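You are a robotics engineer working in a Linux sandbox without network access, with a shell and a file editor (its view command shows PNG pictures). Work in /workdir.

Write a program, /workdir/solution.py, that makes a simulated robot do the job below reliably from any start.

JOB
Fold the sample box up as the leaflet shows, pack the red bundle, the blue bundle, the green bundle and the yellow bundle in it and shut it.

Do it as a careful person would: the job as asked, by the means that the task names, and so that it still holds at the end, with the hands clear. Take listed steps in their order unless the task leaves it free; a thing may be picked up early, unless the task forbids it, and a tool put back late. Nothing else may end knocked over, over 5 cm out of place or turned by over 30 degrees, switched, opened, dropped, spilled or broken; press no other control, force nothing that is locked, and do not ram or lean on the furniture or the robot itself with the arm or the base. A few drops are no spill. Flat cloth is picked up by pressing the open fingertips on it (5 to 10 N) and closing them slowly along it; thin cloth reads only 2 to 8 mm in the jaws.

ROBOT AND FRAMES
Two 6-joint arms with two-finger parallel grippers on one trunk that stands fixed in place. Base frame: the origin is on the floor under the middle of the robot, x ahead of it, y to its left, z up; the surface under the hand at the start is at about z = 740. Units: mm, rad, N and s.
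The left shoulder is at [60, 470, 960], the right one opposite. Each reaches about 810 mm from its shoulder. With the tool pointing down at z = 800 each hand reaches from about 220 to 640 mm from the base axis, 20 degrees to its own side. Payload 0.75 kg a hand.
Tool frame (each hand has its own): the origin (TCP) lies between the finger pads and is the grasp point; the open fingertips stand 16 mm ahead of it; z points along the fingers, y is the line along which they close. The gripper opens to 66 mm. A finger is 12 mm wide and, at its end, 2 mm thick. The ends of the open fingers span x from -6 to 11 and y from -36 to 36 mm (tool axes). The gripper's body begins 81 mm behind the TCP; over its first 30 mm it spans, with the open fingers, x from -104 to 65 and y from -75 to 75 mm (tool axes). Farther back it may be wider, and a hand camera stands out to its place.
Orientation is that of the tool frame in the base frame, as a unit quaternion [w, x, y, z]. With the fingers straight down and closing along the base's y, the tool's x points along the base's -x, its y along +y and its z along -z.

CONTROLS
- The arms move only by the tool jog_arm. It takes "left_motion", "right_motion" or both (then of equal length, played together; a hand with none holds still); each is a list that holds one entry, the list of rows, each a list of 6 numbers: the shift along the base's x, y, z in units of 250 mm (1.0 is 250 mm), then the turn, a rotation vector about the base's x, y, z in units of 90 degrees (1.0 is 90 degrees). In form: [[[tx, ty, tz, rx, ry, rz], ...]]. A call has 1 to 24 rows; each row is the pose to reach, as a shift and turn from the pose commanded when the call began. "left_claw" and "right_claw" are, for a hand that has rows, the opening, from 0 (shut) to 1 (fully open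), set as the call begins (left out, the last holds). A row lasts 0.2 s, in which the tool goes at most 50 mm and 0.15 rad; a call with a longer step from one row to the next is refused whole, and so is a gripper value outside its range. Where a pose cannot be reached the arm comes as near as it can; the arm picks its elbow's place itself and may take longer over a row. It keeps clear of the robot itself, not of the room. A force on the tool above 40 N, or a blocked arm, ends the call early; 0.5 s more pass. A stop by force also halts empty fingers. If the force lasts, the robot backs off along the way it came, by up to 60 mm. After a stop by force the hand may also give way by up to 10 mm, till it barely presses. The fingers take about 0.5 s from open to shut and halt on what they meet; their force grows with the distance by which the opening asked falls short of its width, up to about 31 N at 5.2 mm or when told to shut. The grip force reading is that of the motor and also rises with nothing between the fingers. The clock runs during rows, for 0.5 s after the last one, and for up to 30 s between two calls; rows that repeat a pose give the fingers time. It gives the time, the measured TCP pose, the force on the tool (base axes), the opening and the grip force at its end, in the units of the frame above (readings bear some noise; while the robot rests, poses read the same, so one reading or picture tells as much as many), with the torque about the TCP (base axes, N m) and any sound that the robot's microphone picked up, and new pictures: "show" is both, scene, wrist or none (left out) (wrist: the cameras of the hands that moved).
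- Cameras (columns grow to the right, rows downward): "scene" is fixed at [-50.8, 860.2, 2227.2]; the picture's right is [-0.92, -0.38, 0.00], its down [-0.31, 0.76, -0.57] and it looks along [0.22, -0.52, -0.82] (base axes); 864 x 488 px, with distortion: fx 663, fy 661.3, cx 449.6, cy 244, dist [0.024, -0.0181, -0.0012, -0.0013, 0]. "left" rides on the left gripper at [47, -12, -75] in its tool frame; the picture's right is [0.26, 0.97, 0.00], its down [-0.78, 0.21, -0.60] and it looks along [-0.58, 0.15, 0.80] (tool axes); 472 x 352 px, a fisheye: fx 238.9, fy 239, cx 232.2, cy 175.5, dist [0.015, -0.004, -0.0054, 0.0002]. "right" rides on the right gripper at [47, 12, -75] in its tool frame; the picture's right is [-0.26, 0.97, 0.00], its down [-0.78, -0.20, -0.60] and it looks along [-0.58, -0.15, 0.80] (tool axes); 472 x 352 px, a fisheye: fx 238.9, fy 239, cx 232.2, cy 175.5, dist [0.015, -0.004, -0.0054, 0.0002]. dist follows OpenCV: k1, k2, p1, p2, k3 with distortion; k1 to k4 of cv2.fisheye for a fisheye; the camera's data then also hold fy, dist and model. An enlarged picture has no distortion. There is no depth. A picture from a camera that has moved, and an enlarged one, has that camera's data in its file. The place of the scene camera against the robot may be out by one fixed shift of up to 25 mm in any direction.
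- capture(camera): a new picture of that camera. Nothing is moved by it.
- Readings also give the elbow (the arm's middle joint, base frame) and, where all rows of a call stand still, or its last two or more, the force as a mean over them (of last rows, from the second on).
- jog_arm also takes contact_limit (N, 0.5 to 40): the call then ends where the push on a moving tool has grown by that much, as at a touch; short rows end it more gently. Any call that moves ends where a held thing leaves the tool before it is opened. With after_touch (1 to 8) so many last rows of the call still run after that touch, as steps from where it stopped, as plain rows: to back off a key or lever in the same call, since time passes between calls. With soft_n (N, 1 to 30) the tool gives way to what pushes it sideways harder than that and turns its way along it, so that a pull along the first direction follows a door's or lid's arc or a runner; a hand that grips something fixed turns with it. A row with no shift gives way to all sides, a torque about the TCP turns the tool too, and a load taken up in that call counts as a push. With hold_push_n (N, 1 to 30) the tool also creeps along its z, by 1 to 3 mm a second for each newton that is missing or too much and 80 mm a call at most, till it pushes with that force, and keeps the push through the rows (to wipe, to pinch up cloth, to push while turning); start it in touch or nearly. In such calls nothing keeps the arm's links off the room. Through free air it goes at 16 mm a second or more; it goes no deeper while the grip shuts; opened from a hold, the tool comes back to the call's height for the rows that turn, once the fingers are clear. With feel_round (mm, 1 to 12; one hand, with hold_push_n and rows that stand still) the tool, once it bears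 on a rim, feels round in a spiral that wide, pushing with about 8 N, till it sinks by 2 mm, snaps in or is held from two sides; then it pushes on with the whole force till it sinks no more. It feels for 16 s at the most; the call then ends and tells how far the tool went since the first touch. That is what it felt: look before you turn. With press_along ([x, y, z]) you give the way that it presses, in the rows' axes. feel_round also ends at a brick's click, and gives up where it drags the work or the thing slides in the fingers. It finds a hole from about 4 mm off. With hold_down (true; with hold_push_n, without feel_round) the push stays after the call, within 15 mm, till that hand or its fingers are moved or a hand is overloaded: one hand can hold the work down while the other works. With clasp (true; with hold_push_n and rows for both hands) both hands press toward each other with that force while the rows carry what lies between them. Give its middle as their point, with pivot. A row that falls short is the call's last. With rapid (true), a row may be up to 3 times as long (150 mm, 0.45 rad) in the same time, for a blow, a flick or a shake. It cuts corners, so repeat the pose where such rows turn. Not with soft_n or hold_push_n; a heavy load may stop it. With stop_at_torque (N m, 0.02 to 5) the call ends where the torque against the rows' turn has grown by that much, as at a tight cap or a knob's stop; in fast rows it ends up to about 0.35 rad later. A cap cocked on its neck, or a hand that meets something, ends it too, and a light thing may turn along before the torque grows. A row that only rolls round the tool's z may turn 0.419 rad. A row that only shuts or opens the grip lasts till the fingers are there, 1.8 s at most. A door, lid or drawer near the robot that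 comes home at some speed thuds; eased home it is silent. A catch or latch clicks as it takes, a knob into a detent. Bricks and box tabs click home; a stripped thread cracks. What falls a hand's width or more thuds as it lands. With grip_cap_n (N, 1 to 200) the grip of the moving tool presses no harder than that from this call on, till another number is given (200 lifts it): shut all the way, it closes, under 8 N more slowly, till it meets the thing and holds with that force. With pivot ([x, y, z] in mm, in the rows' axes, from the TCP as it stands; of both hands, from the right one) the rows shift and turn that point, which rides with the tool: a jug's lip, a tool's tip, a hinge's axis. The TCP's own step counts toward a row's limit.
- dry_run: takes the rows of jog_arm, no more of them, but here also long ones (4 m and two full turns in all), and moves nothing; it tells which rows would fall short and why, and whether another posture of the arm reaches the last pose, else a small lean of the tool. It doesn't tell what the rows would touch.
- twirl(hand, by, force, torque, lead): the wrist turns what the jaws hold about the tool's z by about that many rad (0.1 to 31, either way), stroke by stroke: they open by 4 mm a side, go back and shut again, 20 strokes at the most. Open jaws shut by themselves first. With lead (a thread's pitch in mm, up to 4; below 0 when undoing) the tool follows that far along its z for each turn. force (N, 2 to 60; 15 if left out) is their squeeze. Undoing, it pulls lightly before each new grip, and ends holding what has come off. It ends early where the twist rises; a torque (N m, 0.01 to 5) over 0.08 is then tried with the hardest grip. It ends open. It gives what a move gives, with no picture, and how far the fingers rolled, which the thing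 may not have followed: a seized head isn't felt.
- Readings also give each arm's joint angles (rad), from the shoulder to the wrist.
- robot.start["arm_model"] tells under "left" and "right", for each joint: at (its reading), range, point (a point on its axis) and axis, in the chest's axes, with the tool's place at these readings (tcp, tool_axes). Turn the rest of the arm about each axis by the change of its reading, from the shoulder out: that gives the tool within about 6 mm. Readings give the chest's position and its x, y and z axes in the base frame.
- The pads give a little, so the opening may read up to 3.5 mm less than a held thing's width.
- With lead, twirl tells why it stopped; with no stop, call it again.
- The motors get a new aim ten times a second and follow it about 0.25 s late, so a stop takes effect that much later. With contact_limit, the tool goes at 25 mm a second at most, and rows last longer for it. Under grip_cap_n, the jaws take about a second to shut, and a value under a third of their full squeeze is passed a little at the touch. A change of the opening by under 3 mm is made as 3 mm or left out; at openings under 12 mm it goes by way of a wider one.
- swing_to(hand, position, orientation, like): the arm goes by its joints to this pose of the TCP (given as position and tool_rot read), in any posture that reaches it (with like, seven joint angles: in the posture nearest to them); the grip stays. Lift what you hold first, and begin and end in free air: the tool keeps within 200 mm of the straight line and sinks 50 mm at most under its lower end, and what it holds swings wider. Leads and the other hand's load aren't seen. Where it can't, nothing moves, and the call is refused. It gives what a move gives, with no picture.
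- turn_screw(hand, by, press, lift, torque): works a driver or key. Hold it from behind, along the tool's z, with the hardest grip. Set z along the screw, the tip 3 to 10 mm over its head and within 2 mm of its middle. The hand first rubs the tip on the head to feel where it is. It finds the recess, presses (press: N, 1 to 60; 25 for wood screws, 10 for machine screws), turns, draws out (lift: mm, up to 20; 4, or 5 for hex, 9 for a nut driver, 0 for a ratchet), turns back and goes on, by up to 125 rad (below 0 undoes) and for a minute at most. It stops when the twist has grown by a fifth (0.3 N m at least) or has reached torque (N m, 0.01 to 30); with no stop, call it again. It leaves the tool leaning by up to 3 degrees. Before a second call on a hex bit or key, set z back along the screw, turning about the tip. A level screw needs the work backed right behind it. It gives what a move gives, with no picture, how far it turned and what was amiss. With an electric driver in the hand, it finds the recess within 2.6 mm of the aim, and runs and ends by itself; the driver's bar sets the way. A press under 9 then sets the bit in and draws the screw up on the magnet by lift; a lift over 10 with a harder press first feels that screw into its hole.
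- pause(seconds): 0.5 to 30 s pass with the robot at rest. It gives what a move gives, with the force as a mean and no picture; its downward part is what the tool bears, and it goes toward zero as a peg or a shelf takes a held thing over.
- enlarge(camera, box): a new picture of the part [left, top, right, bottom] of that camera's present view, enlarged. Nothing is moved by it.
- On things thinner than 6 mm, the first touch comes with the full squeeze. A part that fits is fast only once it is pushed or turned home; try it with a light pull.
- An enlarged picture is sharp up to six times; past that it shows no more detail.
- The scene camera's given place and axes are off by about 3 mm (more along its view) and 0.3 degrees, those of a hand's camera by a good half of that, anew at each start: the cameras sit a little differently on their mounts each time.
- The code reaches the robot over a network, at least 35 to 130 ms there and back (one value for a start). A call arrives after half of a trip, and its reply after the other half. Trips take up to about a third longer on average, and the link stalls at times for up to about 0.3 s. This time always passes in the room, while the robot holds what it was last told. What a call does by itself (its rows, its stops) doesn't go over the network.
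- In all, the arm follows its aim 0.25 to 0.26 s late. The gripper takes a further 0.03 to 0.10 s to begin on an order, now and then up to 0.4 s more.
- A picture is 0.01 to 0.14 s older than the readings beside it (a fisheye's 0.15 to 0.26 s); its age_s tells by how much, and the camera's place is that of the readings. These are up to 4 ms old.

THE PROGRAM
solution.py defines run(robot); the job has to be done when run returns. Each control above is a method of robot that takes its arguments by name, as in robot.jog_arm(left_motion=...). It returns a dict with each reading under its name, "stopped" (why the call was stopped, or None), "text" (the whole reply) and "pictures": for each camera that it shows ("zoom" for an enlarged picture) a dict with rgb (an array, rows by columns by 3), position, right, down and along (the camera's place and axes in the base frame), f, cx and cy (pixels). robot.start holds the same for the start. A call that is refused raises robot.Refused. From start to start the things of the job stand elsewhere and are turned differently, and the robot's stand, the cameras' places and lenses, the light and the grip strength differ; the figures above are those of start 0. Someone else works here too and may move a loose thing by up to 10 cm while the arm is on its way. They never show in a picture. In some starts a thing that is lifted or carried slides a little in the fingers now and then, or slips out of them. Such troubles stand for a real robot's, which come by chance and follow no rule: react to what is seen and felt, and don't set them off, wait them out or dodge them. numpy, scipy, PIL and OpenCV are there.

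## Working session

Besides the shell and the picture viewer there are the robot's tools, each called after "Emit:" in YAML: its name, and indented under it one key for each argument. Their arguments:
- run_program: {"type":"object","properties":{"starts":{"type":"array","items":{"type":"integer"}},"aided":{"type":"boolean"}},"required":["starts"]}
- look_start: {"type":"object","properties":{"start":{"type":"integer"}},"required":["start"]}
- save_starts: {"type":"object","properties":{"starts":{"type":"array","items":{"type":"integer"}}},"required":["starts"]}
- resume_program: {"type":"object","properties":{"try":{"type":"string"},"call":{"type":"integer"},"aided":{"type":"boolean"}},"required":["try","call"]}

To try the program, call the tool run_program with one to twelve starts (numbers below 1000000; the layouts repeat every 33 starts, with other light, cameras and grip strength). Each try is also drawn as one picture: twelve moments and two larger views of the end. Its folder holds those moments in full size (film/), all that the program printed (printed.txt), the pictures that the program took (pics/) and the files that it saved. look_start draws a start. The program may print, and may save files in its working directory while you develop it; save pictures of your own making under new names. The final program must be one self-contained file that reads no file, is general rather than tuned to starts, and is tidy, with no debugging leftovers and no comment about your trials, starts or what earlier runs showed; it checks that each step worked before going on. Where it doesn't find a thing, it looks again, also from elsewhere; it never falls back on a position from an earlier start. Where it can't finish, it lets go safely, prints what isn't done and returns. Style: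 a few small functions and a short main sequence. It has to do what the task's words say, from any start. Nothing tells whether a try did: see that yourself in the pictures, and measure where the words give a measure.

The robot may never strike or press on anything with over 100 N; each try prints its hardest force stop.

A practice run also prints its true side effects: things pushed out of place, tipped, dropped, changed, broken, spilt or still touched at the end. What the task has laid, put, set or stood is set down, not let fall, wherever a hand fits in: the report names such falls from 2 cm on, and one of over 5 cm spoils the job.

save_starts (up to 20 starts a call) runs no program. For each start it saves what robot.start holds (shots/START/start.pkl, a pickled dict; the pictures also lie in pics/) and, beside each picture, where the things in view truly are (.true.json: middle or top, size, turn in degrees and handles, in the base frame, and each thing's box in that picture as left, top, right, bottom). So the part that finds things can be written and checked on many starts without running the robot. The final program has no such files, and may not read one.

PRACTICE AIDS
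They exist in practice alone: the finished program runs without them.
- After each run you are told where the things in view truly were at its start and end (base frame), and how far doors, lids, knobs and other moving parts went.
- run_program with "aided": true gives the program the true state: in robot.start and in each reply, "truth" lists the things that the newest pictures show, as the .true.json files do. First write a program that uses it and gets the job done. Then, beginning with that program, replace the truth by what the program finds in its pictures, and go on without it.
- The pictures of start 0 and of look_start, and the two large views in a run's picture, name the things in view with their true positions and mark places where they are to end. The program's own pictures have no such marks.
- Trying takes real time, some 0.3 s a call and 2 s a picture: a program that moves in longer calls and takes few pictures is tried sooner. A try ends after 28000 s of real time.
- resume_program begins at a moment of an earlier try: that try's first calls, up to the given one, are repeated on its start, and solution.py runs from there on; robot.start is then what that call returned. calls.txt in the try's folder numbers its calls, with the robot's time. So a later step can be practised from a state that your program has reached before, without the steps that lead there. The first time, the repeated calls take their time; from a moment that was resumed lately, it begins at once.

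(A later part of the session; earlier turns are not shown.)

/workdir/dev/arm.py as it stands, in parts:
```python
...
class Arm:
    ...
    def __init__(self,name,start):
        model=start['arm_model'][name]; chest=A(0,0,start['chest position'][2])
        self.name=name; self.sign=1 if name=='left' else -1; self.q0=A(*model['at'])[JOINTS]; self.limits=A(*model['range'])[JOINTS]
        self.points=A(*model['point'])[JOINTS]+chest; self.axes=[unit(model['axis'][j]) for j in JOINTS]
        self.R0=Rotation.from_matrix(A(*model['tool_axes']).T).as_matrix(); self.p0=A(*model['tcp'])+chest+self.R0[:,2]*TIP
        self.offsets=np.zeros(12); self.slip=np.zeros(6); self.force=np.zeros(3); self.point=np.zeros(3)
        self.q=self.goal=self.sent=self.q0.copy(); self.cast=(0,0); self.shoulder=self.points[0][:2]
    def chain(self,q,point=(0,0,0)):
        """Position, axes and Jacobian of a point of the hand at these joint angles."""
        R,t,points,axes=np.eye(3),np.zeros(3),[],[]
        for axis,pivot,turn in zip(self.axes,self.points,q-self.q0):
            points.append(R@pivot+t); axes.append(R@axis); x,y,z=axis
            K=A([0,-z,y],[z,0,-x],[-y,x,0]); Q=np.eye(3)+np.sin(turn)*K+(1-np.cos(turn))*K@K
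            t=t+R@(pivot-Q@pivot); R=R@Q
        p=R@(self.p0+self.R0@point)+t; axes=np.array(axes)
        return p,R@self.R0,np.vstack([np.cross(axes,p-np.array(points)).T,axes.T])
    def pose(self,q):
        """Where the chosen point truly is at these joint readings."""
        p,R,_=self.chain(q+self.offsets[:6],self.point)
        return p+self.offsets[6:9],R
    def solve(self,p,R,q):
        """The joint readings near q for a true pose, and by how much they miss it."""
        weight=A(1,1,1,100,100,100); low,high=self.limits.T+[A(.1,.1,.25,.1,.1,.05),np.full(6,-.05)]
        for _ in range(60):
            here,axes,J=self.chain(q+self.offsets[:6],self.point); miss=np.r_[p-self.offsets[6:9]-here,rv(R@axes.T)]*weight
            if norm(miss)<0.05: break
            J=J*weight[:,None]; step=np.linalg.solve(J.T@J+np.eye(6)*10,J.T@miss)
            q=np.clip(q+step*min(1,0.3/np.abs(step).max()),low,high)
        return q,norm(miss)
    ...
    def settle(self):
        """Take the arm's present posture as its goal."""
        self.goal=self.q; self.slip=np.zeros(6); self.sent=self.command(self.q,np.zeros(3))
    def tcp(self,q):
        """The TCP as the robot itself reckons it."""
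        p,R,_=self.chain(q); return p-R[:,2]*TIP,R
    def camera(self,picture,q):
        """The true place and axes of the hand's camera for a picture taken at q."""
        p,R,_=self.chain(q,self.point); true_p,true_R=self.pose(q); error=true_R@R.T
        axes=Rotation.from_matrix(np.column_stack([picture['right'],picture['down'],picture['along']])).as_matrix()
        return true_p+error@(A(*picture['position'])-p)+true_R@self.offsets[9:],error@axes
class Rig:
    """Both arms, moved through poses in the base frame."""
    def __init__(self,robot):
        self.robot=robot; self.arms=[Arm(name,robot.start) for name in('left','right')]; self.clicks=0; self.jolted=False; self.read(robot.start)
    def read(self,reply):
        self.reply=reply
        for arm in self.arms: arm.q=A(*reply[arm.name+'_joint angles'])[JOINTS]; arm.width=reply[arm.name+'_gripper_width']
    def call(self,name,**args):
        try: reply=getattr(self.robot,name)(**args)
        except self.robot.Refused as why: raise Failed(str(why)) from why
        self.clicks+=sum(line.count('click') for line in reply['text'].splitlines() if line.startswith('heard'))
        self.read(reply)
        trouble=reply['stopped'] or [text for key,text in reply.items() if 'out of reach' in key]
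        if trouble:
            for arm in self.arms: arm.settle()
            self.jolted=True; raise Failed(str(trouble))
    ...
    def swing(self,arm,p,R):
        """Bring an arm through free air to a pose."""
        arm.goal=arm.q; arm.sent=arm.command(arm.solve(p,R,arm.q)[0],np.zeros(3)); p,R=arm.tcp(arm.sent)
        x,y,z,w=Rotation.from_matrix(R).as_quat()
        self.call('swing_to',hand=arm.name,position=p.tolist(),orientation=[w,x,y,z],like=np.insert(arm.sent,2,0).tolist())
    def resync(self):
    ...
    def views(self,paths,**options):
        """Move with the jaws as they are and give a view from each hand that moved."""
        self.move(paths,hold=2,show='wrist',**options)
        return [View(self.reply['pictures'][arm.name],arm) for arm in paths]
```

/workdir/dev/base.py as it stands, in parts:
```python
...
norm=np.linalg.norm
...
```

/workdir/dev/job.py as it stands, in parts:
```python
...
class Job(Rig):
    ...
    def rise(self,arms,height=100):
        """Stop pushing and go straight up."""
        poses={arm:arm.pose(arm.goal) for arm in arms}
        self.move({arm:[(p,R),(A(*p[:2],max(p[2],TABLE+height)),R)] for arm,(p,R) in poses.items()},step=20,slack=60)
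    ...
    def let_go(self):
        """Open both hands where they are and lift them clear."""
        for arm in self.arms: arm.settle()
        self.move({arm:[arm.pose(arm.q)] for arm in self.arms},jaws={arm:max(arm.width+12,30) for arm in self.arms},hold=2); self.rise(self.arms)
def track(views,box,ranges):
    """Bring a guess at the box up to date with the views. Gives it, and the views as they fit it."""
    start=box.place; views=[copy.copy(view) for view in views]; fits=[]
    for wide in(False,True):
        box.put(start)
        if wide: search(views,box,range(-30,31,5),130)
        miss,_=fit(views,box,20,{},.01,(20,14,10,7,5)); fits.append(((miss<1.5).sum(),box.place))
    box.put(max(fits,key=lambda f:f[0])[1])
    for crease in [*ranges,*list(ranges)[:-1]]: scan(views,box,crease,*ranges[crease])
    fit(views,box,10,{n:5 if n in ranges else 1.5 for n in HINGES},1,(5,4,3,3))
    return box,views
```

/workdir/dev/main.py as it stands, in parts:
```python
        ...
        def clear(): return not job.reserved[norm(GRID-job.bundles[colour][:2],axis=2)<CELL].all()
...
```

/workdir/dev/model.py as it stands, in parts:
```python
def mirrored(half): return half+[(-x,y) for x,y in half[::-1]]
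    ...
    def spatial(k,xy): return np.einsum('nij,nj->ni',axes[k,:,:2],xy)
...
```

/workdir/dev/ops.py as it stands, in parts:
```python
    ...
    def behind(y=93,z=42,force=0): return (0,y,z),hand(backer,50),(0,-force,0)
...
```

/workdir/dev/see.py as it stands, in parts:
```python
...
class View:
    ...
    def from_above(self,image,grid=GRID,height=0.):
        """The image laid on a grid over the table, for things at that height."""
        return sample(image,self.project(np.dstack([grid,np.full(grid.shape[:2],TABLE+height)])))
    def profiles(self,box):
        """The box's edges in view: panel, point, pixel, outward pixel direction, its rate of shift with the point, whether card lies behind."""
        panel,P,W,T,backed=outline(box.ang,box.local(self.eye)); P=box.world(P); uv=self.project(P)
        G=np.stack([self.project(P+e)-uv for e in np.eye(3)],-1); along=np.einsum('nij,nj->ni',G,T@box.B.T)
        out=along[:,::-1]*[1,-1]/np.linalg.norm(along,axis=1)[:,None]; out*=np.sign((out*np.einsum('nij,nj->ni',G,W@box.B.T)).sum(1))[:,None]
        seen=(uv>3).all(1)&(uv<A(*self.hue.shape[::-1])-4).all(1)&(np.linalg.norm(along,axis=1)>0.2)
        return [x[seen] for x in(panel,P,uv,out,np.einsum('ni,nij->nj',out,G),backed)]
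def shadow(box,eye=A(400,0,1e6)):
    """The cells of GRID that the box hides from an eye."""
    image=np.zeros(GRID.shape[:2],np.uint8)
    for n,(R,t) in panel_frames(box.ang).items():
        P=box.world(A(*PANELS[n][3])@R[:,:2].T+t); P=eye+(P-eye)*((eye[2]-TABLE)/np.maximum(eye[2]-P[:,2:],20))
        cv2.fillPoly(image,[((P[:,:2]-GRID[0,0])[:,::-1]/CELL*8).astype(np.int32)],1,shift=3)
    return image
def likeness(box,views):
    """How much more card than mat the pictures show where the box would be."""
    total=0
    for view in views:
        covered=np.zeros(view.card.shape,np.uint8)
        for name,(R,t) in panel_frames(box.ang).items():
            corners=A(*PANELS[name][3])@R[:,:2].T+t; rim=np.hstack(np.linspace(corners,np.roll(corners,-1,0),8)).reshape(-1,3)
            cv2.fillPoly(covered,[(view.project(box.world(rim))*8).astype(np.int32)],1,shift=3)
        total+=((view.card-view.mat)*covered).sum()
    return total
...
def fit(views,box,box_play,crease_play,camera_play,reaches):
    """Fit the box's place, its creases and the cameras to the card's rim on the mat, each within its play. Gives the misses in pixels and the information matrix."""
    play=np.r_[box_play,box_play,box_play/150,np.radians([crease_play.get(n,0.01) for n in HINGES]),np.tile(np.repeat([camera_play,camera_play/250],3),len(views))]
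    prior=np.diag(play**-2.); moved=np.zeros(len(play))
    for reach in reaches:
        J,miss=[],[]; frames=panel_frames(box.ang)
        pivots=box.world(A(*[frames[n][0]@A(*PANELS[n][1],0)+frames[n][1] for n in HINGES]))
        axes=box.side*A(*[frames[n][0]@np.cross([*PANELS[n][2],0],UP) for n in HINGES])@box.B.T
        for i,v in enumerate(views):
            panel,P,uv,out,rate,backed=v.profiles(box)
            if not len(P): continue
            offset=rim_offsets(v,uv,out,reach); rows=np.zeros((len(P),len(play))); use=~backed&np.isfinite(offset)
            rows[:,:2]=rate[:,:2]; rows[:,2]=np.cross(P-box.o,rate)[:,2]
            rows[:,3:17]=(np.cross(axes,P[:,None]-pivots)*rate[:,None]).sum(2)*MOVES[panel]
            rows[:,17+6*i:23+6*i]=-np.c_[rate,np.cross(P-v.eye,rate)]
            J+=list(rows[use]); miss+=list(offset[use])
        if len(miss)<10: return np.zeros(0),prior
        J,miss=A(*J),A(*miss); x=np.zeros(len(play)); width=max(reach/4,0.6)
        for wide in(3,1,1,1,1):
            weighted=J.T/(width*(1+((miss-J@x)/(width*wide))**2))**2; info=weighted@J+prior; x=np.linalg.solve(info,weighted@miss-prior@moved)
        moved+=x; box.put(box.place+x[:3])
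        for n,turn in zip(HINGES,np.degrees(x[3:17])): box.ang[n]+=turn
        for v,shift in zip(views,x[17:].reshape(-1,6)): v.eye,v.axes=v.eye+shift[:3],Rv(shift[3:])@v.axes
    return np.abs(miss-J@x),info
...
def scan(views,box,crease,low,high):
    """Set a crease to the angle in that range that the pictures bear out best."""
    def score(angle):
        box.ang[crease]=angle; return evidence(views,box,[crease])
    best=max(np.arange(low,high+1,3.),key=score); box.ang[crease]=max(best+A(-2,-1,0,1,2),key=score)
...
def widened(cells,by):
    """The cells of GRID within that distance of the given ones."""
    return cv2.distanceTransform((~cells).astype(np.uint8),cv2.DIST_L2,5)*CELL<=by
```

```bash
mkdir -p /workdir/src; cd /workdir/src; cat > 1_blank.py <<'E'
"""Fold the sample box up from its flat blank, pack the four bundles in it and shut it.

Folded card springs back, so a panel is bent past its final angle and held there for a moment.
One hand holds the box down while the other folds. After each action the hand cameras measure
the box's place and creases, and the action is repeated until they show it done.

Lengths are in mm, forces in N and torques in N mm. The angles of creases, hands and bundles
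are in degrees; those of joints and the box's heading are in rad.
"""
import copy
from collections import namedtuple
from contextlib import suppress

import cv2
import numpy as np
from numpy.linalg import norm
from scipy.spatial.transform import Rotation

TABLE = 740.0
UP = np.array([0.0, 0.0, 1.0])
DOWN = np.diag([-1.0, 1.0, -1.0])  # tool axes with the fingers down, closing along y
NO_PUSH = np.zeros(3)
OPEN = 66


class Failed(Exception):
    """Something that could not be carried through."""


# ---- Geometry ------------------------------------------------------------------------------------

def vec(*values):
    return np.array(values, float)


def unit(v):
    return np.asarray(v, float) / norm(v)


def dots(a, b):
    return (a * b).sum(-1, keepdims=True)


def rotation(vector):
    return Rotation.from_rotvec(vector).as_matrix()


def rotvec(matrix):
    return Rotation.from_matrix(matrix).as_rotvec()


def turned(x=0, y=0, z=0):
    """The rotation by these degrees about z, then y, then x."""
    return Rotation.from_euler('XYZ', [x, y, z], degrees=True).as_matrix()


def inside(corners, points):
    """Which of the points lie within the polygon."""
    a = vec(*corners)
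    b = np.roll(a, -1, 0)
    x, y = points[:, :1], points[:, 1:2]
    slope = (b[:, 0] - a[:, 0]) / (b[:, 1] - a[:, 1] + 1e-12)
    crossings = ((a[:, 1] > y) != (b[:, 1] > y)) & (x < a[:, 0] + slope * (y - a[:, 1]))
    return crossings.sum(1) % 2 == 1


# ---- The box -------------------------------------------------------------------------------------
# Its frame has the origin on the table under the middle of its base, x toward the robot and y
# toward the lid. A panel hangs from its parent at a crease, which bears the panel's name.

Panel = namedtuple('Panel', 'parent pivot outward corners')


def blank_panels():
    """The panels as they lie in the flat blank."""
    def lengthwise(parent, y, half):
        return Panel(parent, (0, y), (0, np.sign(y)), half + [(-u, v) for u, v in half[::-1]])

    def sideways(sign, parent, x, y, outward, corners):
        return Panel(parent, (sign * x, y), outward, [(sign * u, v) for u, v in corners][::sign])

    panels = {
        'base': lengthwise(None, 0, [(96.5, -91.6), (96.5, 91.6)]),
        'front_wall': lengthwise('base', -91.6, [(98, -140.6), (98, -97), (96.5, -91.6)]),
        'wall_top': lengthwise('front_wall', -140.6, [(94, -147.5), (94, -140.6)]),
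        'inner_wall': lengthwise('wall_top', -147.5, [
            (36, -194.3), (37, -197), (70, -197), (71, -194.3), (91, -194.3), (94, -147.5)]),
        'back_wall': lengthwise('base', 91.6, [(96.5, 91.6), (96.5, 140.6)]),
        'lid': lengthwise('back_wall', 140.6, [(92.6, 140.6), (92.6, 313.6)]),
        'flap': lengthwise('lid', 313.6, [(87.3, 313.6), (75.7, 354.3)]),
    }
    for where, sign in (('near', 1), ('far', -1)):
        side = f'{where}_side'
        panels[side] = sideways(sign, 'base', 96.5, 0, (sign, 0), [
            (96.5, -88.8), (145.8, -88.8), (145.8, 88.8), (96.5, 88.8)])
        panels[f'{where}_front_ear'] = sideways(sign, side, 122, -88.1, (0, -1), [
            (99.7, -148.3), (133.8, -148.3), (143.6, -128.5), (143.6, -88.8), (99.7, -88.8)])
        panels[f'{where}_back_ear'] = sideways(sign, side, 122, 88.1, (0, 1), [
            (99.7, 88.8), (143.6, 88.8), (143.6, 125), (133.8, 144.7), (99.7, 144.7)])
        panels[f'{where}_wing'] = sideways(sign, 'lid', 92.1, 227, (sign, 0), [
            (92.6, 147.4), (101, 149), (109, 154), (117, 163), (124, 175), (133, 192), (133, 291),
            (92.6, 307.3)])
    return panels


PANELS = blank_panels()
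NAMES = list(PANELS)
CREASES = NAMES[1:]
TAB_SLOTS = [[(35, -87.4), (35, -82.8), (71.5, -82.8), (71.5, -87.4)],
             [(-71.5, -87.4), (-71.5, -82.8), (-35, -82.8), (-35, -87.4)]]
DEPTH = dict(near_side=49.3, far_side=49.3, near_wing=41, far_wing=41, inner_wall=46.8, flap=40.7)
HALF_CARD = 1.5


def outward(name):
    """The way from a panel's crease to its edge in the flat blank."""
    return vec(*PANELS[name].outward, 0)


def children(name):
    return [child for child in CREASES if PANELS[child].parent == name]


def carried(name):
    """A panel and all that hang from it."""
    return [name] + [other for child in children(name) for other in carried(child)]


def panel_frames(angles):
    """For each panel, the rotation and shift that take it from the flat blank to its folded place."""
    frames = {'base': (np.eye(3), HALF_CARD * UP)}
    for name in CREASES:
        axes, origin = frames[PANELS[name].parent]
        pivot = vec(*PANELS[name].pivot, 0)
        bend = rotation(np.cross(outward(name), UP) * np.radians(angles.get(name, 0)))
        frames[name] = axes @ bend, origin + axes @ (pivot - bend @ pivot)
    return frames


def panel_axes(angles, name, along):
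    """A point of a panel's crease, the way from it to the panel's edge, and its inner normal."""
    x, y = PANELS[name].pivot
    axes, origin = panel_frames(angles)[name]
    crease = vec(along, y, 0) if outward(name)[1] else vec(x, along, 0)
    return axes @ crease + origin, axes @ outward(name), axes[:, 2]


def edge_samples(step=5):
    """Points along the panels' edges, as rows of: panel, x, y, outward normal, and the panel's
    parent where the edge is their crease, else -1."""
    def covers(name, point):
        return name is not None and inside(PANELS[name].corners, point[None])[0]

    samples = []
    for index, (name, panel) in enumerate(PANELS.items()):
        for corners in [panel.corners] + (TAB_SLOTS if name == 'base' else []):
            for a, b in zip(vec(*corners), np.roll(corners, -1, 0)):
                count = int(norm(b - a) / step + 0.06)
                out = unit(b - a)[::-1] * [1, -1]
                for point in a + np.outer(np.arange(count) + 0.5, b - a) / max(count, 1):
                    beyond = point + 0.8 * out
                    parent = NAMES.index(panel.parent) if covers(panel.parent, beyond) else -1
                    if not any(covers(child, beyond) for child in children(name)):
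                        samples.append((index, *point, *out, parent))
    return vec(*samples)


EDGES = edge_samples()
MOVED_BY = np.array([[name in carried(crease) for crease in CREASES] for name in NAMES])


def contours(angles, eye):
    """The box's contours as an eye sees them: panel, point, outward normal, tangent, and whether
    more card lies behind."""
    axes, origins = (vec(*part) for part in zip(*panel_frames(angles).values()))
    panel, parent = EDGES[:, [0, 5]].astype(int).T

    def folded(which, xy):
        return np.einsum('nij,nj->ni', axes[which, :, :2], xy)

    points = folded(panel, EDGES[:, 1:3]) + origins[panel]
    out, normal = folded(panel, EDGES[:, 3:5]), axes[panel, :, 2]
    tangent = np.cross(normal, out)
    across = np.cross(tangent, eye - points)
    across *= np.sign(dots(across, out)) / norm(across, axis=1, keepdims=True)
    points += HALF_CARD * np.where(parent[:, None] < 0, normal * np.sign(dots(across, normal)), across)
    hidden = (parent >= 0) & (dots(across, folded(parent, EDGES[:, 3:5]))[:, 0] > -0.1)
    backed = np.zeros(len(points), bool)
    for index, name in enumerate(NAMES):
        start = (eye - origins[index]) @ axes[index]
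        for margin in (0.7, 2.5):
            ray = (points + across * margin - origins[index]) @ axes[index] - start
            reach = (HALF_CARD * np.sign(start[2]) - start[2]) / (ray[:, 2] + 1e-9)
            hit = inside(PANELS[name].corners, start[:2] + ray[:, :2] * reach[:, None])
            hit &= (reach > 0) & (panel != index)
            hidden |= hit & (reach < 1.004)
            backed |= hit
    return [part[~hidden] for part in (panel, points, across, tangent, backed)]


class Box:
    """Where the box stands (x, y, heading) and how far each crease is folded.

    side is -1 where the lid points to the robot's left; the box's frame is then mirrored."""

    def __init__(self, place, side=1):
        self.side = side
        self.angles = dict.fromkeys(CREASES, 0.0)
        self.put(place)

    def put(self, place):
        self.place = vec(*place)
        self.origin = vec(*place[:2], TABLE)
        self.axes = rotation(UP * place[2]) * [self.side, 1, 1]

    def copy(self, **angles):
        twin = Box(self.place, self.side)
        twin.angles = {**self.angles, **angles}
        return twin

    def world(self, points):
        return self.origin + points @ self.axes.T

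    def local(self, points):
        return (points - self.origin) @ self.axes

    def at(self, point, axes, push=NO_PUSH):
        """A fingertip's pose and push, taken from the box's frame to the base frame."""
        return self.world(vec(*point)), self.axes @ axes * [1, self.side, 1], self.axes @ vec(*push)

    def gap_to(self, place):
        """The shift and the shortest turn that lead to another place."""
        x, y, turn = place - self.place
        return vec(x, y, (turn + np.pi) % (2 * np.pi) - np.pi)

    def polygons(self):
        """The corners of each panel, in the base frame."""
        return [self.world(vec(*PANELS[name].corners) @ axes[:, :2].T + origin)
                for name, (axes, origin) in panel_frames(self.angles).items()]

    def rim(self):
        """Points along the card's edges, in the base frame."""
        return np.vstack([self.world(EDGES[EDGES[:, 0] == index, 1:3] @ axes[:, :2].T + origin)
                          for index, (axes, origin) in enumerate(panel_frames(self.angles).values())])

    def height(self):
        return self.rim()[:, 2].max() - TABLE


E
cat > 2_arms.py <<'E'
# ---- The arms ------------------------------------------------------------------------------------
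# A pose is (point, axes) or (point, axes, push).

JOINTS = [0, 1, 3, 4, 5, 6]  # the readings that belong to real joints
TIP = 16.0  # from the TCP to the fingertips
STIFFNESS = vec(60, 200, 175, 60, 60, 15)  # N m per rad
FRICTION = vec(4, 11.5, 9, 3, 2.7, 5) / 1e3  # rad by which a joint trails its command
SAG = vec(0, 36, 31, 70, 70, 0) / 1e6  # rad per mm of lever under the hand's weight


class Arm:
    """One arm's kinematics, for a chosen point at its fingertips.

    offsets holds its calibration: six for the joints, three for the base, three for the camera.
    q is the posture as read, goal the one wanted, sent the one commanded."""

    def __init__(self, name, start):
        model, chest = start['arm_model'][name], UP * start['chest position'][2]
        self.name, self.sign = name, 1 if name == 'left' else -1
        self.q0, self.limits = vec(*model['at'])[JOINTS], vec(*model['range'])[JOINTS]
        self.pivots = vec(*model['point'])[JOINTS] + chest
        self.joint_axes = [unit(model['axis'][joint]) for joint in JOINTS]
        self.axes0 = Rotation.from_matrix(vec(*model['tool_axes']).T).as_matrix()
        self.tip0 = vec(*model['tcp']) + chest + TIP * self.axes0[:, 2]
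        self.shoulder = self.pivots[0][:2]
        self.offsets, self.point, self.trail = np.zeros(12), np.zeros(3), np.zeros(6)
        self.q = self.goal = self.sent = self.q0
        self.push, self.colour_cast, self.end = NO_PUSH, (0, 0), self.sign

    def read(self, reply):
        self.q = vec(*reply[f'{self.name}_joint angles'])[JOINTS]
        self.width, self.squeeze = reply[f'{self.name}_gripper_width'], reply[f'{self.name}_grasp_force']
        self.bearing_force = reply[f'{self.name}_contact_force'][2]

    def chain(self, q, point=(0, 0, 0)):
        """Position, axes and Jacobian of a point of the hand at these joint angles."""
        turn, shift, pivots, axes = np.eye(3), np.zeros(3), [], []
        for axis, pivot, angle in zip(self.joint_axes, self.pivots, q - self.q0):
            pivots.append(turn @ pivot + shift)
            axes.append(turn @ axis)
            x, y, z = axis
            skew = vec([0, -z, y], [z, 0, -x], [-y, x, 0])
            joint = np.eye(3) + np.sin(angle) * skew + (1 - np.cos(angle)) * skew @ skew
            turn, shift = turn @ joint, shift + turn @ (pivot - joint @ pivot)
        position = turn @ (self.tip0 + self.axes0 @ point) + shift
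        jacobian = np.hstack([np.cross(axes, position - vec(*pivots)), axes]).T
        return position, turn @ self.axes0, jacobian

    def pose(self, q):
        """Where the chosen point truly is at these joint readings."""
        position, axes, _ = self.chain(q + self.offsets[:6], self.point)
        return position + self.offsets[6:9], axes

    def tcp(self, q):
        """The TCP as the robot itself reckons it."""
        position, axes, _ = self.chain(q)
        return position - TIP * axes[:, 2], axes

    def twist(self):
        """How far the hand is twisted from the line to its shoulder."""
        return self.sign * np.degrees(self.goal[5])

    def solve(self, point, axes, q):
        """The joint readings near q for a true pose, and by how much they miss it."""
        weight = vec(1, 1, 1, 100, 100, 100)
        low, high = self.limits[:, 0] + [0.1, 0.1, 0.25, 0.1, 0.1, 0.05], self.limits[:, 1] - 0.05
        for _ in range(60):
            here, here_axes, jacobian = self.chain(q + self.offsets[:6], self.point)
            miss = np.r_[point - self.offsets[6:9] - here, rotvec(axes @ here_axes.T)] * weight
            if norm(miss) < 0.05:
                break
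            jacobian = jacobian * weight[:, None]
            step = np.linalg.solve(jacobian.T @ jacobian + 10 * np.eye(6), jacobian.T @ miss)
            q = np.clip(q + step * min(1, 0.3 / np.abs(step).max()), low, high)
        return q, norm(miss)

    def command(self, q, push=NO_PUSH):
        """Take q as the goal; gives what the soft joints must be told to stand there and push."""
        self.trail = np.clip(self.trail + (q - self.goal) / 0.002, -1, 1)
        self.goal, self.push = q, push
        _, axes, jacobian = self.chain(q)
        lever = jacobian[2] + np.cross(jacobian[3:].T, -130 * axes[:, 2])[:, 2]
        torque = self.chain(q, self.point)[2][:3].T @ push / 1000
        return q + SAG * lever + FRICTION * self.trail + torque / STIFFNESS

    def settle(self):
        """Take the arm's present posture as its goal."""
        self.goal, self.trail = self.q, np.zeros(6)
        self.sent = self.command(self.q)

    def camera(self, picture, q):
        """The true place and axes of the hand's camera for a picture taken at q."""
        position, axes, _ = self.chain(q, self.point)
        true_position, true_axes = self.pose(q)
        error = true_axes @ axes.T
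        eye = true_position + error @ (vec(*picture['position']) - position) + true_axes @ self.offsets[9:]
        given = vec(picture['right'], picture['down'], picture['along']).T
        return eye, error @ Rotation.from_matrix(given).as_matrix()


def interpolate(paths, step):
    """Cut the arms' lists of poses into equally many rows of at most step mm."""
    rows = {arm: [(*arm.pose(arm.goal), arm.push)] for arm in paths}
    for index in range(max(map(len, paths.values()))):
        legs = {}
        for arm, path in paths.items():
            point, axes, push = rows[arm][-1]
            to_point, to_axes, to_push = (*path[min(index, len(path) - 1)], NO_PUSH)[:3]
            legs[arm] = to_point - point, rotvec(to_axes @ axes.T), to_push - push
        count = 1 + int(max((norm(leg, axis=1) / [step, 0.09, 5]).max() for leg in legs.values()))
        for arm, (shift, turn, more) in legs.items():
            point, axes, push = rows[arm][-1]
            rows[arm] += [(point + shift * u, rotation(turn * u) @ axes, push + more * u)
                          for u in np.arange(1, count + 1) / count]
    return {arm: poses[1:] for arm, poses in rows.items()}


def subdivide(commands):
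    """Put in as many joint commands between these as keep each row within jog_arm's limits."""
    rows = {arm: [arm.sent] for arm in commands}
    for row in zip(*commands.values()):
        legs = [(*arm.tcp(rows[arm][-1]), *arm.tcp(q)) for arm, q in zip(commands, row)]
        parts = 1 + int(max(max(norm(to_point - point) / 47, norm(rotvec(to_axes @ axes.T)) / 0.14)
                            for point, axes, to_point, to_axes in legs))
        for arm, q in zip(commands, row):
            rows[arm] += list(np.linspace(rows[arm][-1], q, parts + 1)[1:])
    return {arm: postures[1:] for arm, postures in rows.items()}


class Rig:
    """Both arms, moved through poses in the base frame."""

    def __init__(self, robot):
        self.robot, self.clicks, self.jolted = robot, 0, False
        self.arms = [Arm(name, robot.start) for name in ('left', 'right')]
        self.read(robot.start)

    def read(self, reply):
        self.reply = reply
        for arm in self.arms:
            arm.read(reply)

    def call(self, control, **args):
        """Use one of the robot's controls; a call that is refused, stopped or falls short fails."""
        try:
            reply = getattr(self.robot, control)(**args)
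        except self.robot.Refused as why:
            raise Failed(why) from why
        self.read(reply)
        heard = [line for line in reply['text'].splitlines() if line.startswith('heard')]
        self.clicks += sum(line.count('click') for line in heard)
        trouble = reply['stopped'] or [text for key, text in reply.items() if 'out of reach' in key]
        if trouble:
            self.jolted = True
            for arm in self.arms:
                arm.settle()
            raise Failed(trouble)

    def pause(self, seconds):
        self.call('pause', seconds=seconds)

    def swing(self, arm, point, axes):
        """Bring an arm through free air to a pose."""
        arm.goal = arm.q
        arm.sent = arm.command(arm.solve(point, axes, arm.q)[0])
        position, tool_axes = arm.tcp(arm.sent)
        x, y, z, w = Rotation.from_matrix(tool_axes).as_quat()
        self.call('swing_to', hand=arm.name, position=position.tolist(), orientation=[w, x, y, z],
                  like=np.insert(arm.sent, 2, 0).tolist())

    def resync(self):
        """A stop leaves the commanded poses unknown; a swing to where the hands are sets them anew."""
        if self.jolted:
            for arm in self.arms:
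                self.swing(arm, *arm.pose(arm.goal))
        self.jolted = False

    def move(self, paths, step=30, hold=0, slack=6, **options):
        """Lead each arm through its list of poses, step mm a row, then stand for hold rows."""
        plans = {}
        for arm, poses in interpolate(paths, step).items():
            q, plans[arm] = arm.goal, []
            for point, axes, push in poses:
                q, miss = arm.solve(point, axes, q)
                if miss > slack:
                    raise Failed(f'the {arm.name} arm cannot reach {point.round()}')
                plans[arm].append((q, push))
        self.play({arm: [arm.command(*row) for row in plan + plan[-1:] * hold]
                   for arm, plan in plans.items()}, **options)

    def play(self, commands, jaws=(), show='none', **options):
        """Send joint commands as rows of jog_arm; jaws gives openings in mm."""
        rows = subdivide(commands)
        count = max(map(len, rows.values()))
        for first in range(0, count, 24):
            args = dict(options, show=show if first + 24 >= count else 'none')
            for arm in rows:
                origin, origin_axes = arm.tcp(arm.sent)
                part = rows[arm][first:first + 24]
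                arm.sent = part[-1]
                args[f'{arm.name}_motion'] = [[
                    np.r_[(position - origin) / 250, rotvec(axes @ origin_axes.T) / (np.pi / 2)].tolist()
                    for position, axes in map(arm.tcp, part)]]
                if arm in jaws:
                    args[f'{arm.name}_claw'] = float(np.clip(jaws[arm] / OPEN, 0, 1))
            self.call('jog_arm', **args)

    def rise(self, arms, height=100):
        """Stop pushing and go straight up."""
        poses = {arm: arm.pose(arm.goal) for arm in arms}
        self.move({arm: [(point, axes), (vec(*point[:2], max(point[2], TABLE + height)), axes)]
                   for arm, (point, axes) in poses.items()}, step=20, slack=60)

    def unwind(self):
        """Roll a wrist that is twisted far round part of the way back."""
        for arm in self.arms:
            if abs(arm.goal[5]) > 1.8:
                self.play({arm: [arm.command(np.r_[arm.goal[:5], np.copysign(1.5, arm.goal[5])])]})

    def let_go(self):
        """Open both hands where they are and lift them clear."""
        for _ in range(3):
            for arm in self.arms:
                arm.settle()
            with suppress(Failed):
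                self.move({arm: [arm.pose(arm.q)] for arm in self.arms}, hold=2, slack=60,
                          jaws={arm: max(arm.width + 12, 30) for arm in self.arms})
                self.rise(self.arms)
                return

    def views(self, paths, **options):
        """Move, and give a view from each hand that moved."""
        self.move(paths, hold=2, show='wrist', **options)
        return [View(self.reply['pictures'][arm.name], arm) for arm in paths]


E
cat > 3_sight.py <<'E'
# ---- Sight ---------------------------------------------------------------------------------------

CELL, FINE_CELL = 5.0, 2.0
GRID, FINE_GRID = (
    np.stack(np.meshgrid(np.arange(0, 900, cell), np.arange(-800, 800, cell), indexing='ij'), -1)
    for cell in (CELL, FINE_CELL))
BANDS = {  # in the order of packing
    'red': lambda hue, warmth: (hue > 0.45) & (hue - warmth > 0.35),
    'blue': lambda hue, warmth: warmth < -0.13,
    'green': lambda hue, warmth: (hue < -0.27) & (warmth - hue > 0.72),
    'yellow': lambda hue, warmth: (warmth > 0.62) & (hue > -0.15),
}
Bundle = namedtuple('Bundle', 'xy axis distance')
Profiles = namedtuple('Profiles', 'panel points pixels out rate backed')


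def sample(image, pixels):
    pixels = pixels.astype(np.float32)
    return cv2.remap(image, pixels[..., 0], pixels[..., 1], cv2.INTER_LINEAR)


def fill(image, pixels):
    cv2.fillPoly(image, [(pixels * 8).astype(np.int32)], 1, shift=3)


def widened(cells, by):
    """The cells of GRID within that distance of the given ones."""
    return cv2.distanceTransform((~cells).astype(np.uint8), cv2.DIST_L2, 5) * CELL <= by


class View:
    """A hand camera's picture, with the camera's place and axes.

    hue is log(red / green) and warmth log(green / blue), both balanced on the green mat."""

    def __init__(self, picture, arm):
        self.picture, self.arm, self.q = picture, arm, arm.q
        self.eye, self.axes = arm.camera(picture, arm.q)
        self.log = np.log(cv2.GaussianBlur(picture['rgb'].astype(np.float32), (0, 0), 0.7) + 8)
        hue, warmth = self.log[..., 0] - self.log[..., 1], self.log[..., 1] - self.log[..., 2]
        green = (warmth - hue > 0.33) & (self.log[..., 1] > 3.8)
        if green.mean() > 0.04:
            arm.colour_cast = np.median(hue[green]) + 0.19, np.median(warmth[green]) - 0.24
        self.hue, self.warmth = hue - np.float32(arm.colour_cast[0]), warmth - np.float32(arm.colour_cast[1])
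        self.card = ((self.hue > 0.05) & (self.warmth > 0.17)).astype(np.float32)
        self.mat = ((self.hue < -0.08) & (self.warmth > 0.1)).astype(np.float32)

    def project(self, points):
        """The pixels of base-frame points, through the fisheye lens."""
        lens, rays = self.picture, (points - self.eye) @ self.axes
        radius = np.hypot(rays[..., 0], rays[..., 1])
        angle = np.arctan2(radius, rays[..., 2])
        bent = angle * np.polyval([*lens['dist'][::-1], 1], np.minimum(angle ** 2, 1.7))
        scale = bent / np.maximum(radius, 1e-9)
        return rays[..., :2] * scale[..., None] * [lens['f'], lens['fy']] + [lens['cx'], lens['cy']]

    def from_above(self, image, grid=GRID, height=0.0):
        """The image laid on a grid over the table, for things at that height."""
        return sample(image, self.project(np.dstack([grid, np.full(grid.shape[:2], TABLE + height)])))

    def profiles(self, box):
        """The box's contours in this picture. out leads away from each in the picture, and rate
        tells how far a contour shifts that way as its point moves."""
        panel, points, across, tangent, backed = contours(box.angles, box.local(self.eye))
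        points = box.world(points)
        pixels = self.project(points)
        gradient = np.stack([self.project(points + step) - pixels for step in np.eye(3)], -1)
        along, away = (np.einsum('nij,nj->ni', gradient, way @ box.axes.T) for way in (tangent, across))
        out = along[:, ::-1] * [1, -1] / norm(along, axis=1, keepdims=True)
        out *= np.sign(dots(out, away))
        rate = np.einsum('ni,nij->nj', out, gradient)
        framed = ((pixels > 3) & (pixels < vec(*self.hue.shape[::-1]) - 4)).all(1)
        seen = framed & (norm(along, axis=1) > 0.2)
        return Profiles(*(part[seen] for part in (panel, points, pixels, out, rate, backed)))

    def rim_offsets(self, profiles, reach):
        """How many pixels out from each contour the card gives way to mat; nan where it does not."""
        steps = np.arange(-reach - 2, reach + 2.1, 0.5)
        hue = sample(self.hue, profiles.pixels[:, None] + profiles.out[:, None] * steps[:, None])
        slope, steps = hue[:, 3:-5] - hue[:, 5:-3], steps[4:-4]
        score = np.where((hue[:, :-8] > 0.05) & (hue[:, 8:] < -0.07), slope, 0)
        score = score * np.exp(-(steps / reach) ** 2)
        rows, best = np.arange(len(score)), score.argmax(1).clip(1, len(steps) - 2)
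        before, peak, after = (slope[rows, best + shift] for shift in (-1, 0, 1))
        fraction = np.clip(0.5 * (before - after) / (before - 2 * peak + after - 1e-9), -1, 1)
        return np.where(score[rows, best] > 0.015, steps[best] + 0.5 * fraction, np.nan)


def shadow(box, eye=1e6 * UP):
    """The cells of GRID that the box hides from an eye."""
    image = np.zeros(GRID.shape[:2], np.uint8)
    for corners in box.polygons():
        cast = eye + (corners - eye) * (eye[2] - TABLE) / np.maximum(eye[2] - corners[:, 2:], 20)
        fill(image, (cast[:, :2] - GRID[0, 0])[:, ::-1] / CELL)
    return image


def likeness(box, views):
    """How much more card than mat the pictures show where the box would be."""
    total = 0
    for view in views:
        covered = np.zeros(view.card.shape, np.uint8)
        for corners in box.polygons():
            border = np.hstack(np.linspace(corners, np.roll(corners, -1, 0), 8)).reshape(-1, 3)
            fill(covered, view.project(border))
        total += ((view.card - view.mat) * covered).sum()
    return total


def search(views, box, turns, span):
    """Move the box, by up to span and by one of the turns, to where it best matches the card seen."""
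    start, margin, candidates = box.place, int(span / CELL), []
    maps = [np.pad(view.from_above(view.card - view.mat), margin) for view in views]
    for turn in np.radians(turns):
        box.put(start + [0, 0, turn])
        score = 0
        for view, seen in zip(views, maps):
            shape = shadow(box, view.eye)
            template = 2 * shape.astype(np.float32) - cv2.dilate(shape, np.ones((13, 13)))
            score = score + cv2.matchTemplate(seen, template, cv2.TM_CCORR)
        shift = (vec(*np.unravel_index(score.argmax(), score.shape)) - margin) * CELL
        candidates.append((score.max(), start + [*shift, turn]))
    box.put(max(candidates, key=lambda candidate: candidate[0])[1])


def rim_equations(views, box, reach):
    """How many pixels the card's rim lies off the box's contours, and how that changes with the
    unknowns: 3 for the box's place, one for each of the 14 creases and 6 for each camera."""
    frames = [panel_axes(box.angles, name, 0) for name in CREASES]
    pivots = box.world(vec(*[crease for crease, _, _ in frames]))
    hinges = box.side * vec(*[np.cross(way, normal) for _, way, normal in frames]) @ box.axes.T
    rates, misses = [], []
    for index, view in enumerate(views):
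        seen = view.profiles(box)
        if not len(seen.points):
            continue
        rows = np.zeros((len(seen.points), 17 + 6 * len(views)))
        rows[:, :3] = np.c_[seen.rate[:, :2], np.cross(seen.points - box.origin, seen.rate)[:, 2]]
        swing = np.cross(hinges, seen.points[:, None] - pivots)
        rows[:, 3:17] = (swing * seen.rate[:, None]).sum(2) * MOVED_BY[seen.panel]
        rows[:, 17 + 6 * index:][:, :6] = -np.c_[seen.rate, np.cross(seen.points - view.eye, seen.rate)]
        offsets = view.rim_offsets(seen, reach)
        use = ~seen.backed & np.isfinite(offsets)
        rates += list(rows[use])
        misses += list(offsets[use])
    return vec(*rates), vec(*misses)


def fit(views, box, box_play, crease_play, camera_play, reaches):
    """Fit the box's place, its creases and the cameras to the card's rim on the mat, each within
    its play. Gives the misses in pixels and the information matrix."""
    play = np.r_[box_play, box_play, box_play / 150,
                 np.radians([crease_play.get(name, 0.01) for name in CREASES]),
                 np.tile(np.repeat([camera_play, camera_play / 250], 3), len(views))]
    prior, moved = np.diag(play ** -2.0), np.zeros(len(play))
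    for reach in reaches:
        rates, misses = rim_equations(views, box, reach)
        if len(misses) < 10:
            return np.zeros(0), prior
        step, noise = np.zeros(len(play)), max(reach / 4, 0.6)
        for tolerance in noise * vec(3, 1, 1, 1, 1):
            weighted = rates.T / (noise * (1 + ((misses - rates @ step) / tolerance) ** 2)) ** 2
            information = weighted @ rates + prior
            step = np.linalg.solve(information, weighted @ misses - prior @ moved)
        moved += step
        box.put(box.place + step[:3])
        for name, turn in zip(CREASES, np.degrees(step[3:17])):
            box.angles[name] += turn
        for view, change in zip(views, step[17:].reshape(-1, 6)):
            view.eye, view.axes = view.eye + change[:3], rotation(change[3:]) @ view.axes
    return np.abs(misses - rates @ step), information


def evidence(views, box, crease):
    """How well the pictures bear out the edges of the panels that hang from a crease."""
    total = 0
    for view in views:
        seen = view.profiles(box)
        use = MOVED_BY[seen.panel, CREASES.index(crease)]
        if use.any():
            across = seen.pixels[use, None] + seen.out[use, None] * vec(-4, -1.5, 1.5, 4)[:, None]
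            card, mat, shade = (sample(image, across) for image in (view.card, view.mat, view.log[..., 1]))
            on_mat = card[:, 0] * (mat[:, 3] - card[:, 3]) + 0.5 * card[:, 1] * mat[:, 2]
            contrast = np.minimum(np.abs(shade[:, 1] - shade[:, 2]) / 0.08, 1)
            on_card = card[:, 0] * card[:, 3] * (contrast - 0.3)
            total += (np.where(seen.backed[use], on_card, on_mat) - mat[:, 0]).sum()
    return total


def scan(views, box, crease, low, high):
    """Set a crease to the angle in that range that the pictures bear out best."""
    def score(angle):
        return evidence(views, box.copy(**{crease: angle}), crease)

    rough = max(np.arange(low, high + 1, 3.0), key=score)
    box.angles[crease] = max(rough + np.arange(-2, 3), key=score)


def track(views, box, ranges):
    """Bring a guess at the box up to date with the views. Gives it, and the views as they fit it."""
    start, views, fits = box.place, [copy.copy(view) for view in views], []
    for look_around in (False, True):
        box.put(start)
        if look_around:
            search(views, box, range(-30, 31, 5), 130)
        misses, _ = fit(views, box, 20, {}, 0.01, (20, 14, 10, 7, 5))
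        fits.append(((misses < 1.5).sum(), box.place))
    box.put(max(fits, key=lambda found: found[0])[1])
    for crease in [*ranges, *list(ranges)[:-1]]:
        scan(views, box, crease, *ranges[crease])
    fit(views, box, 10, {name: 5 if name in ranges else 1.5 for name in CREASES}, 1, (5, 4, 3, 3))
    return box, views


def band_shapes(band):
    """The middle, long axis and area of each patch of a colour that has the size of a band."""
    band = cv2.morphologyEx(band.astype(np.uint8), cv2.MORPH_OPEN, np.ones((3, 3)))
    count, groups = cv2.connectedComponents(cv2.dilate(band, np.ones((27, 27))))
    for group in range(1, count):
        middle, size, turn = cv2.minAreaRect(FINE_GRID[(groups == group) & (band > 0)].astype(np.float32))
        if 14 < min(size) < 45 and 50 < max(size) < 105:
            yield vec(*middle), turn + 90 * (size[0] < size[1]), size[0] * size[1]


def bundles_in(view, height=22.0):
    """The bundles in a view, by colour: bands that have cork on both sides."""
    channels = np.dstack([view.hue, view.warmth, view.log.max(-1)])
    hue, warmth, light = view.from_above(channels, FINE_GRID, height).transpose(2, 0, 1)
    cork = ((hue > -0.04) & (warmth > 0.05) & (light > 3.7)).astype(np.float32)
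    beside = vec(*[(x, y) for x in (-24, 0, 24) for y in (-19, -16, 16, 19)])
    found = {}
    for colour, is_band in BANDS.items():
        best = 0.3
        for xy, axis, area in band_shapes(is_band(hue, warmth) & (light > 3.9)):
            cells = (xy + beside @ turned(z=axis)[:2, :2].T - FINE_GRID[0, 0]) / FINE_CELL
            score = sample(cork, cells[None, :, ::-1]).mean() - abs(np.log(area / 1600)) / 3
            if score > best:
                best, found[colour] = score, Bundle(xy, axis, norm(view.eye - [*xy, TABLE + height]))
    return found


# ---- Calibration ---------------------------------------------------------------------------------

SIGHTS = [  # x, y to the hand's own side, height, turn, tilt and nod of each hand
    (400, 130, 180, 90, 0, 0), (330, 130, 100, 60, 10, -15), (480, 130, 90, 100, 20, 10),
    (420, 150, 80, 80, -15, 0), (330, 140, 90, 20, 0, 10), (460, 170, 110, 130, 10, -10),
    (380, 120, 60, 90, 25, 0)]
OFFSET_PLAY = vec(0.012, 0.012, 0.015, 0.025, 0.025, 0.06, 3, 3, 3, 1.5, 1.5, 1.5)
Sighting = namedtuple('Sighting', 'support view blank weights')


def sighting(view, guess, turns, span):
    """Where a camera stands against the flat blank, and how many rim points support that."""
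    view, blank = View(view.picture, view.arm), Box(guess)
    search([view], blank, turns, span)
    misses, information = fit([view], blank, 0.01, {}, 20, (30, 20, 14, 10, 7, 5, 3, 3))
    spread = np.linalg.inv(information)[17:, 17:] + np.diag(np.repeat([0.4, 0.002], 3) ** 2)
    return Sighting((misses < 1).sum(), view, blank, np.linalg.cholesky(np.linalg.inv(spread)).T)


def reconcile(arms, sightings, place):
    """Set the arms' offsets so that all sightings agree. Gives the blank's place and the worst miss."""
    def misses(unknowns):
        box, rows = Box(unknowns[24:]), []
        for arm, offsets in zip(arms, unknowns[:24].reshape(2, 12)):
            arm.offsets = offsets
            rows.append(offsets / OFFSET_PLAY)
        for _, view, blank, weights in sightings:
            eye, axes = view.arm.camera(view.picture, view.q)
            turn = rotvec(blank.axes @ box.axes.T @ axes @ view.axes.T)
            rows.append(weights @ np.r_[blank.world(box.local(eye)) - view.eye, turn])
        return np.concatenate(rows)

    unknowns = np.r_[arms[0].offsets, arms[1].offsets, place]
    for _ in range(3):
        miss = misses(unknowns)
        rates = vec(*[(misses(unknowns + step) - miss) / 1e-4 for step in np.eye(27) * 1e-4]).T
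        unknowns = unknowns - np.linalg.lstsq(rates, miss, rcond=None)[0]
    return unknowns[24:], norm(misses(unknowns)[24:].reshape(-1, 6), axis=1).max()


def calibrate(rig, ahead):
    """Find the flat blank, and learn from views of it where the hands truly are. Gives its place,
    or None where the views are too few or disagree."""
    sightings, place, middle = [], None, 0
    for x, y, z, turn, tilt, nod in SIGHTS:
        poses = {arm: [(vec(x + ahead, middle + arm.sign * y, TABLE + z),
                        turned(-arm.sign * tilt, nod, -arm.sign * turn) @ DOWN)] for arm in rig.arms}
        views = rig.views(poses, jaws=dict.fromkeys(poses, OPEN))
        if place is None:
            first = [sighting(view, (400, 0, heading), range(-90, 90, 6), 250)
                     for view in views for heading in (0, np.pi)]
            blank = max(first, key=lambda found: found.support).blank
            place, middle = blank.place, np.clip(blank.world(vec(0, 80, 0))[1], -40, 40)
        new = [sighting(view, place, range(-8, 9, 4), 60) for view in views]
        sightings += [found for found in new if found.support > 60]
        if not sightings:
            return None
        place, worst = reconcile(rig.arms, sightings, place)
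    return place if len(sightings) >= 10 and worst < 25 else None


E
```

```text
(no output)
```

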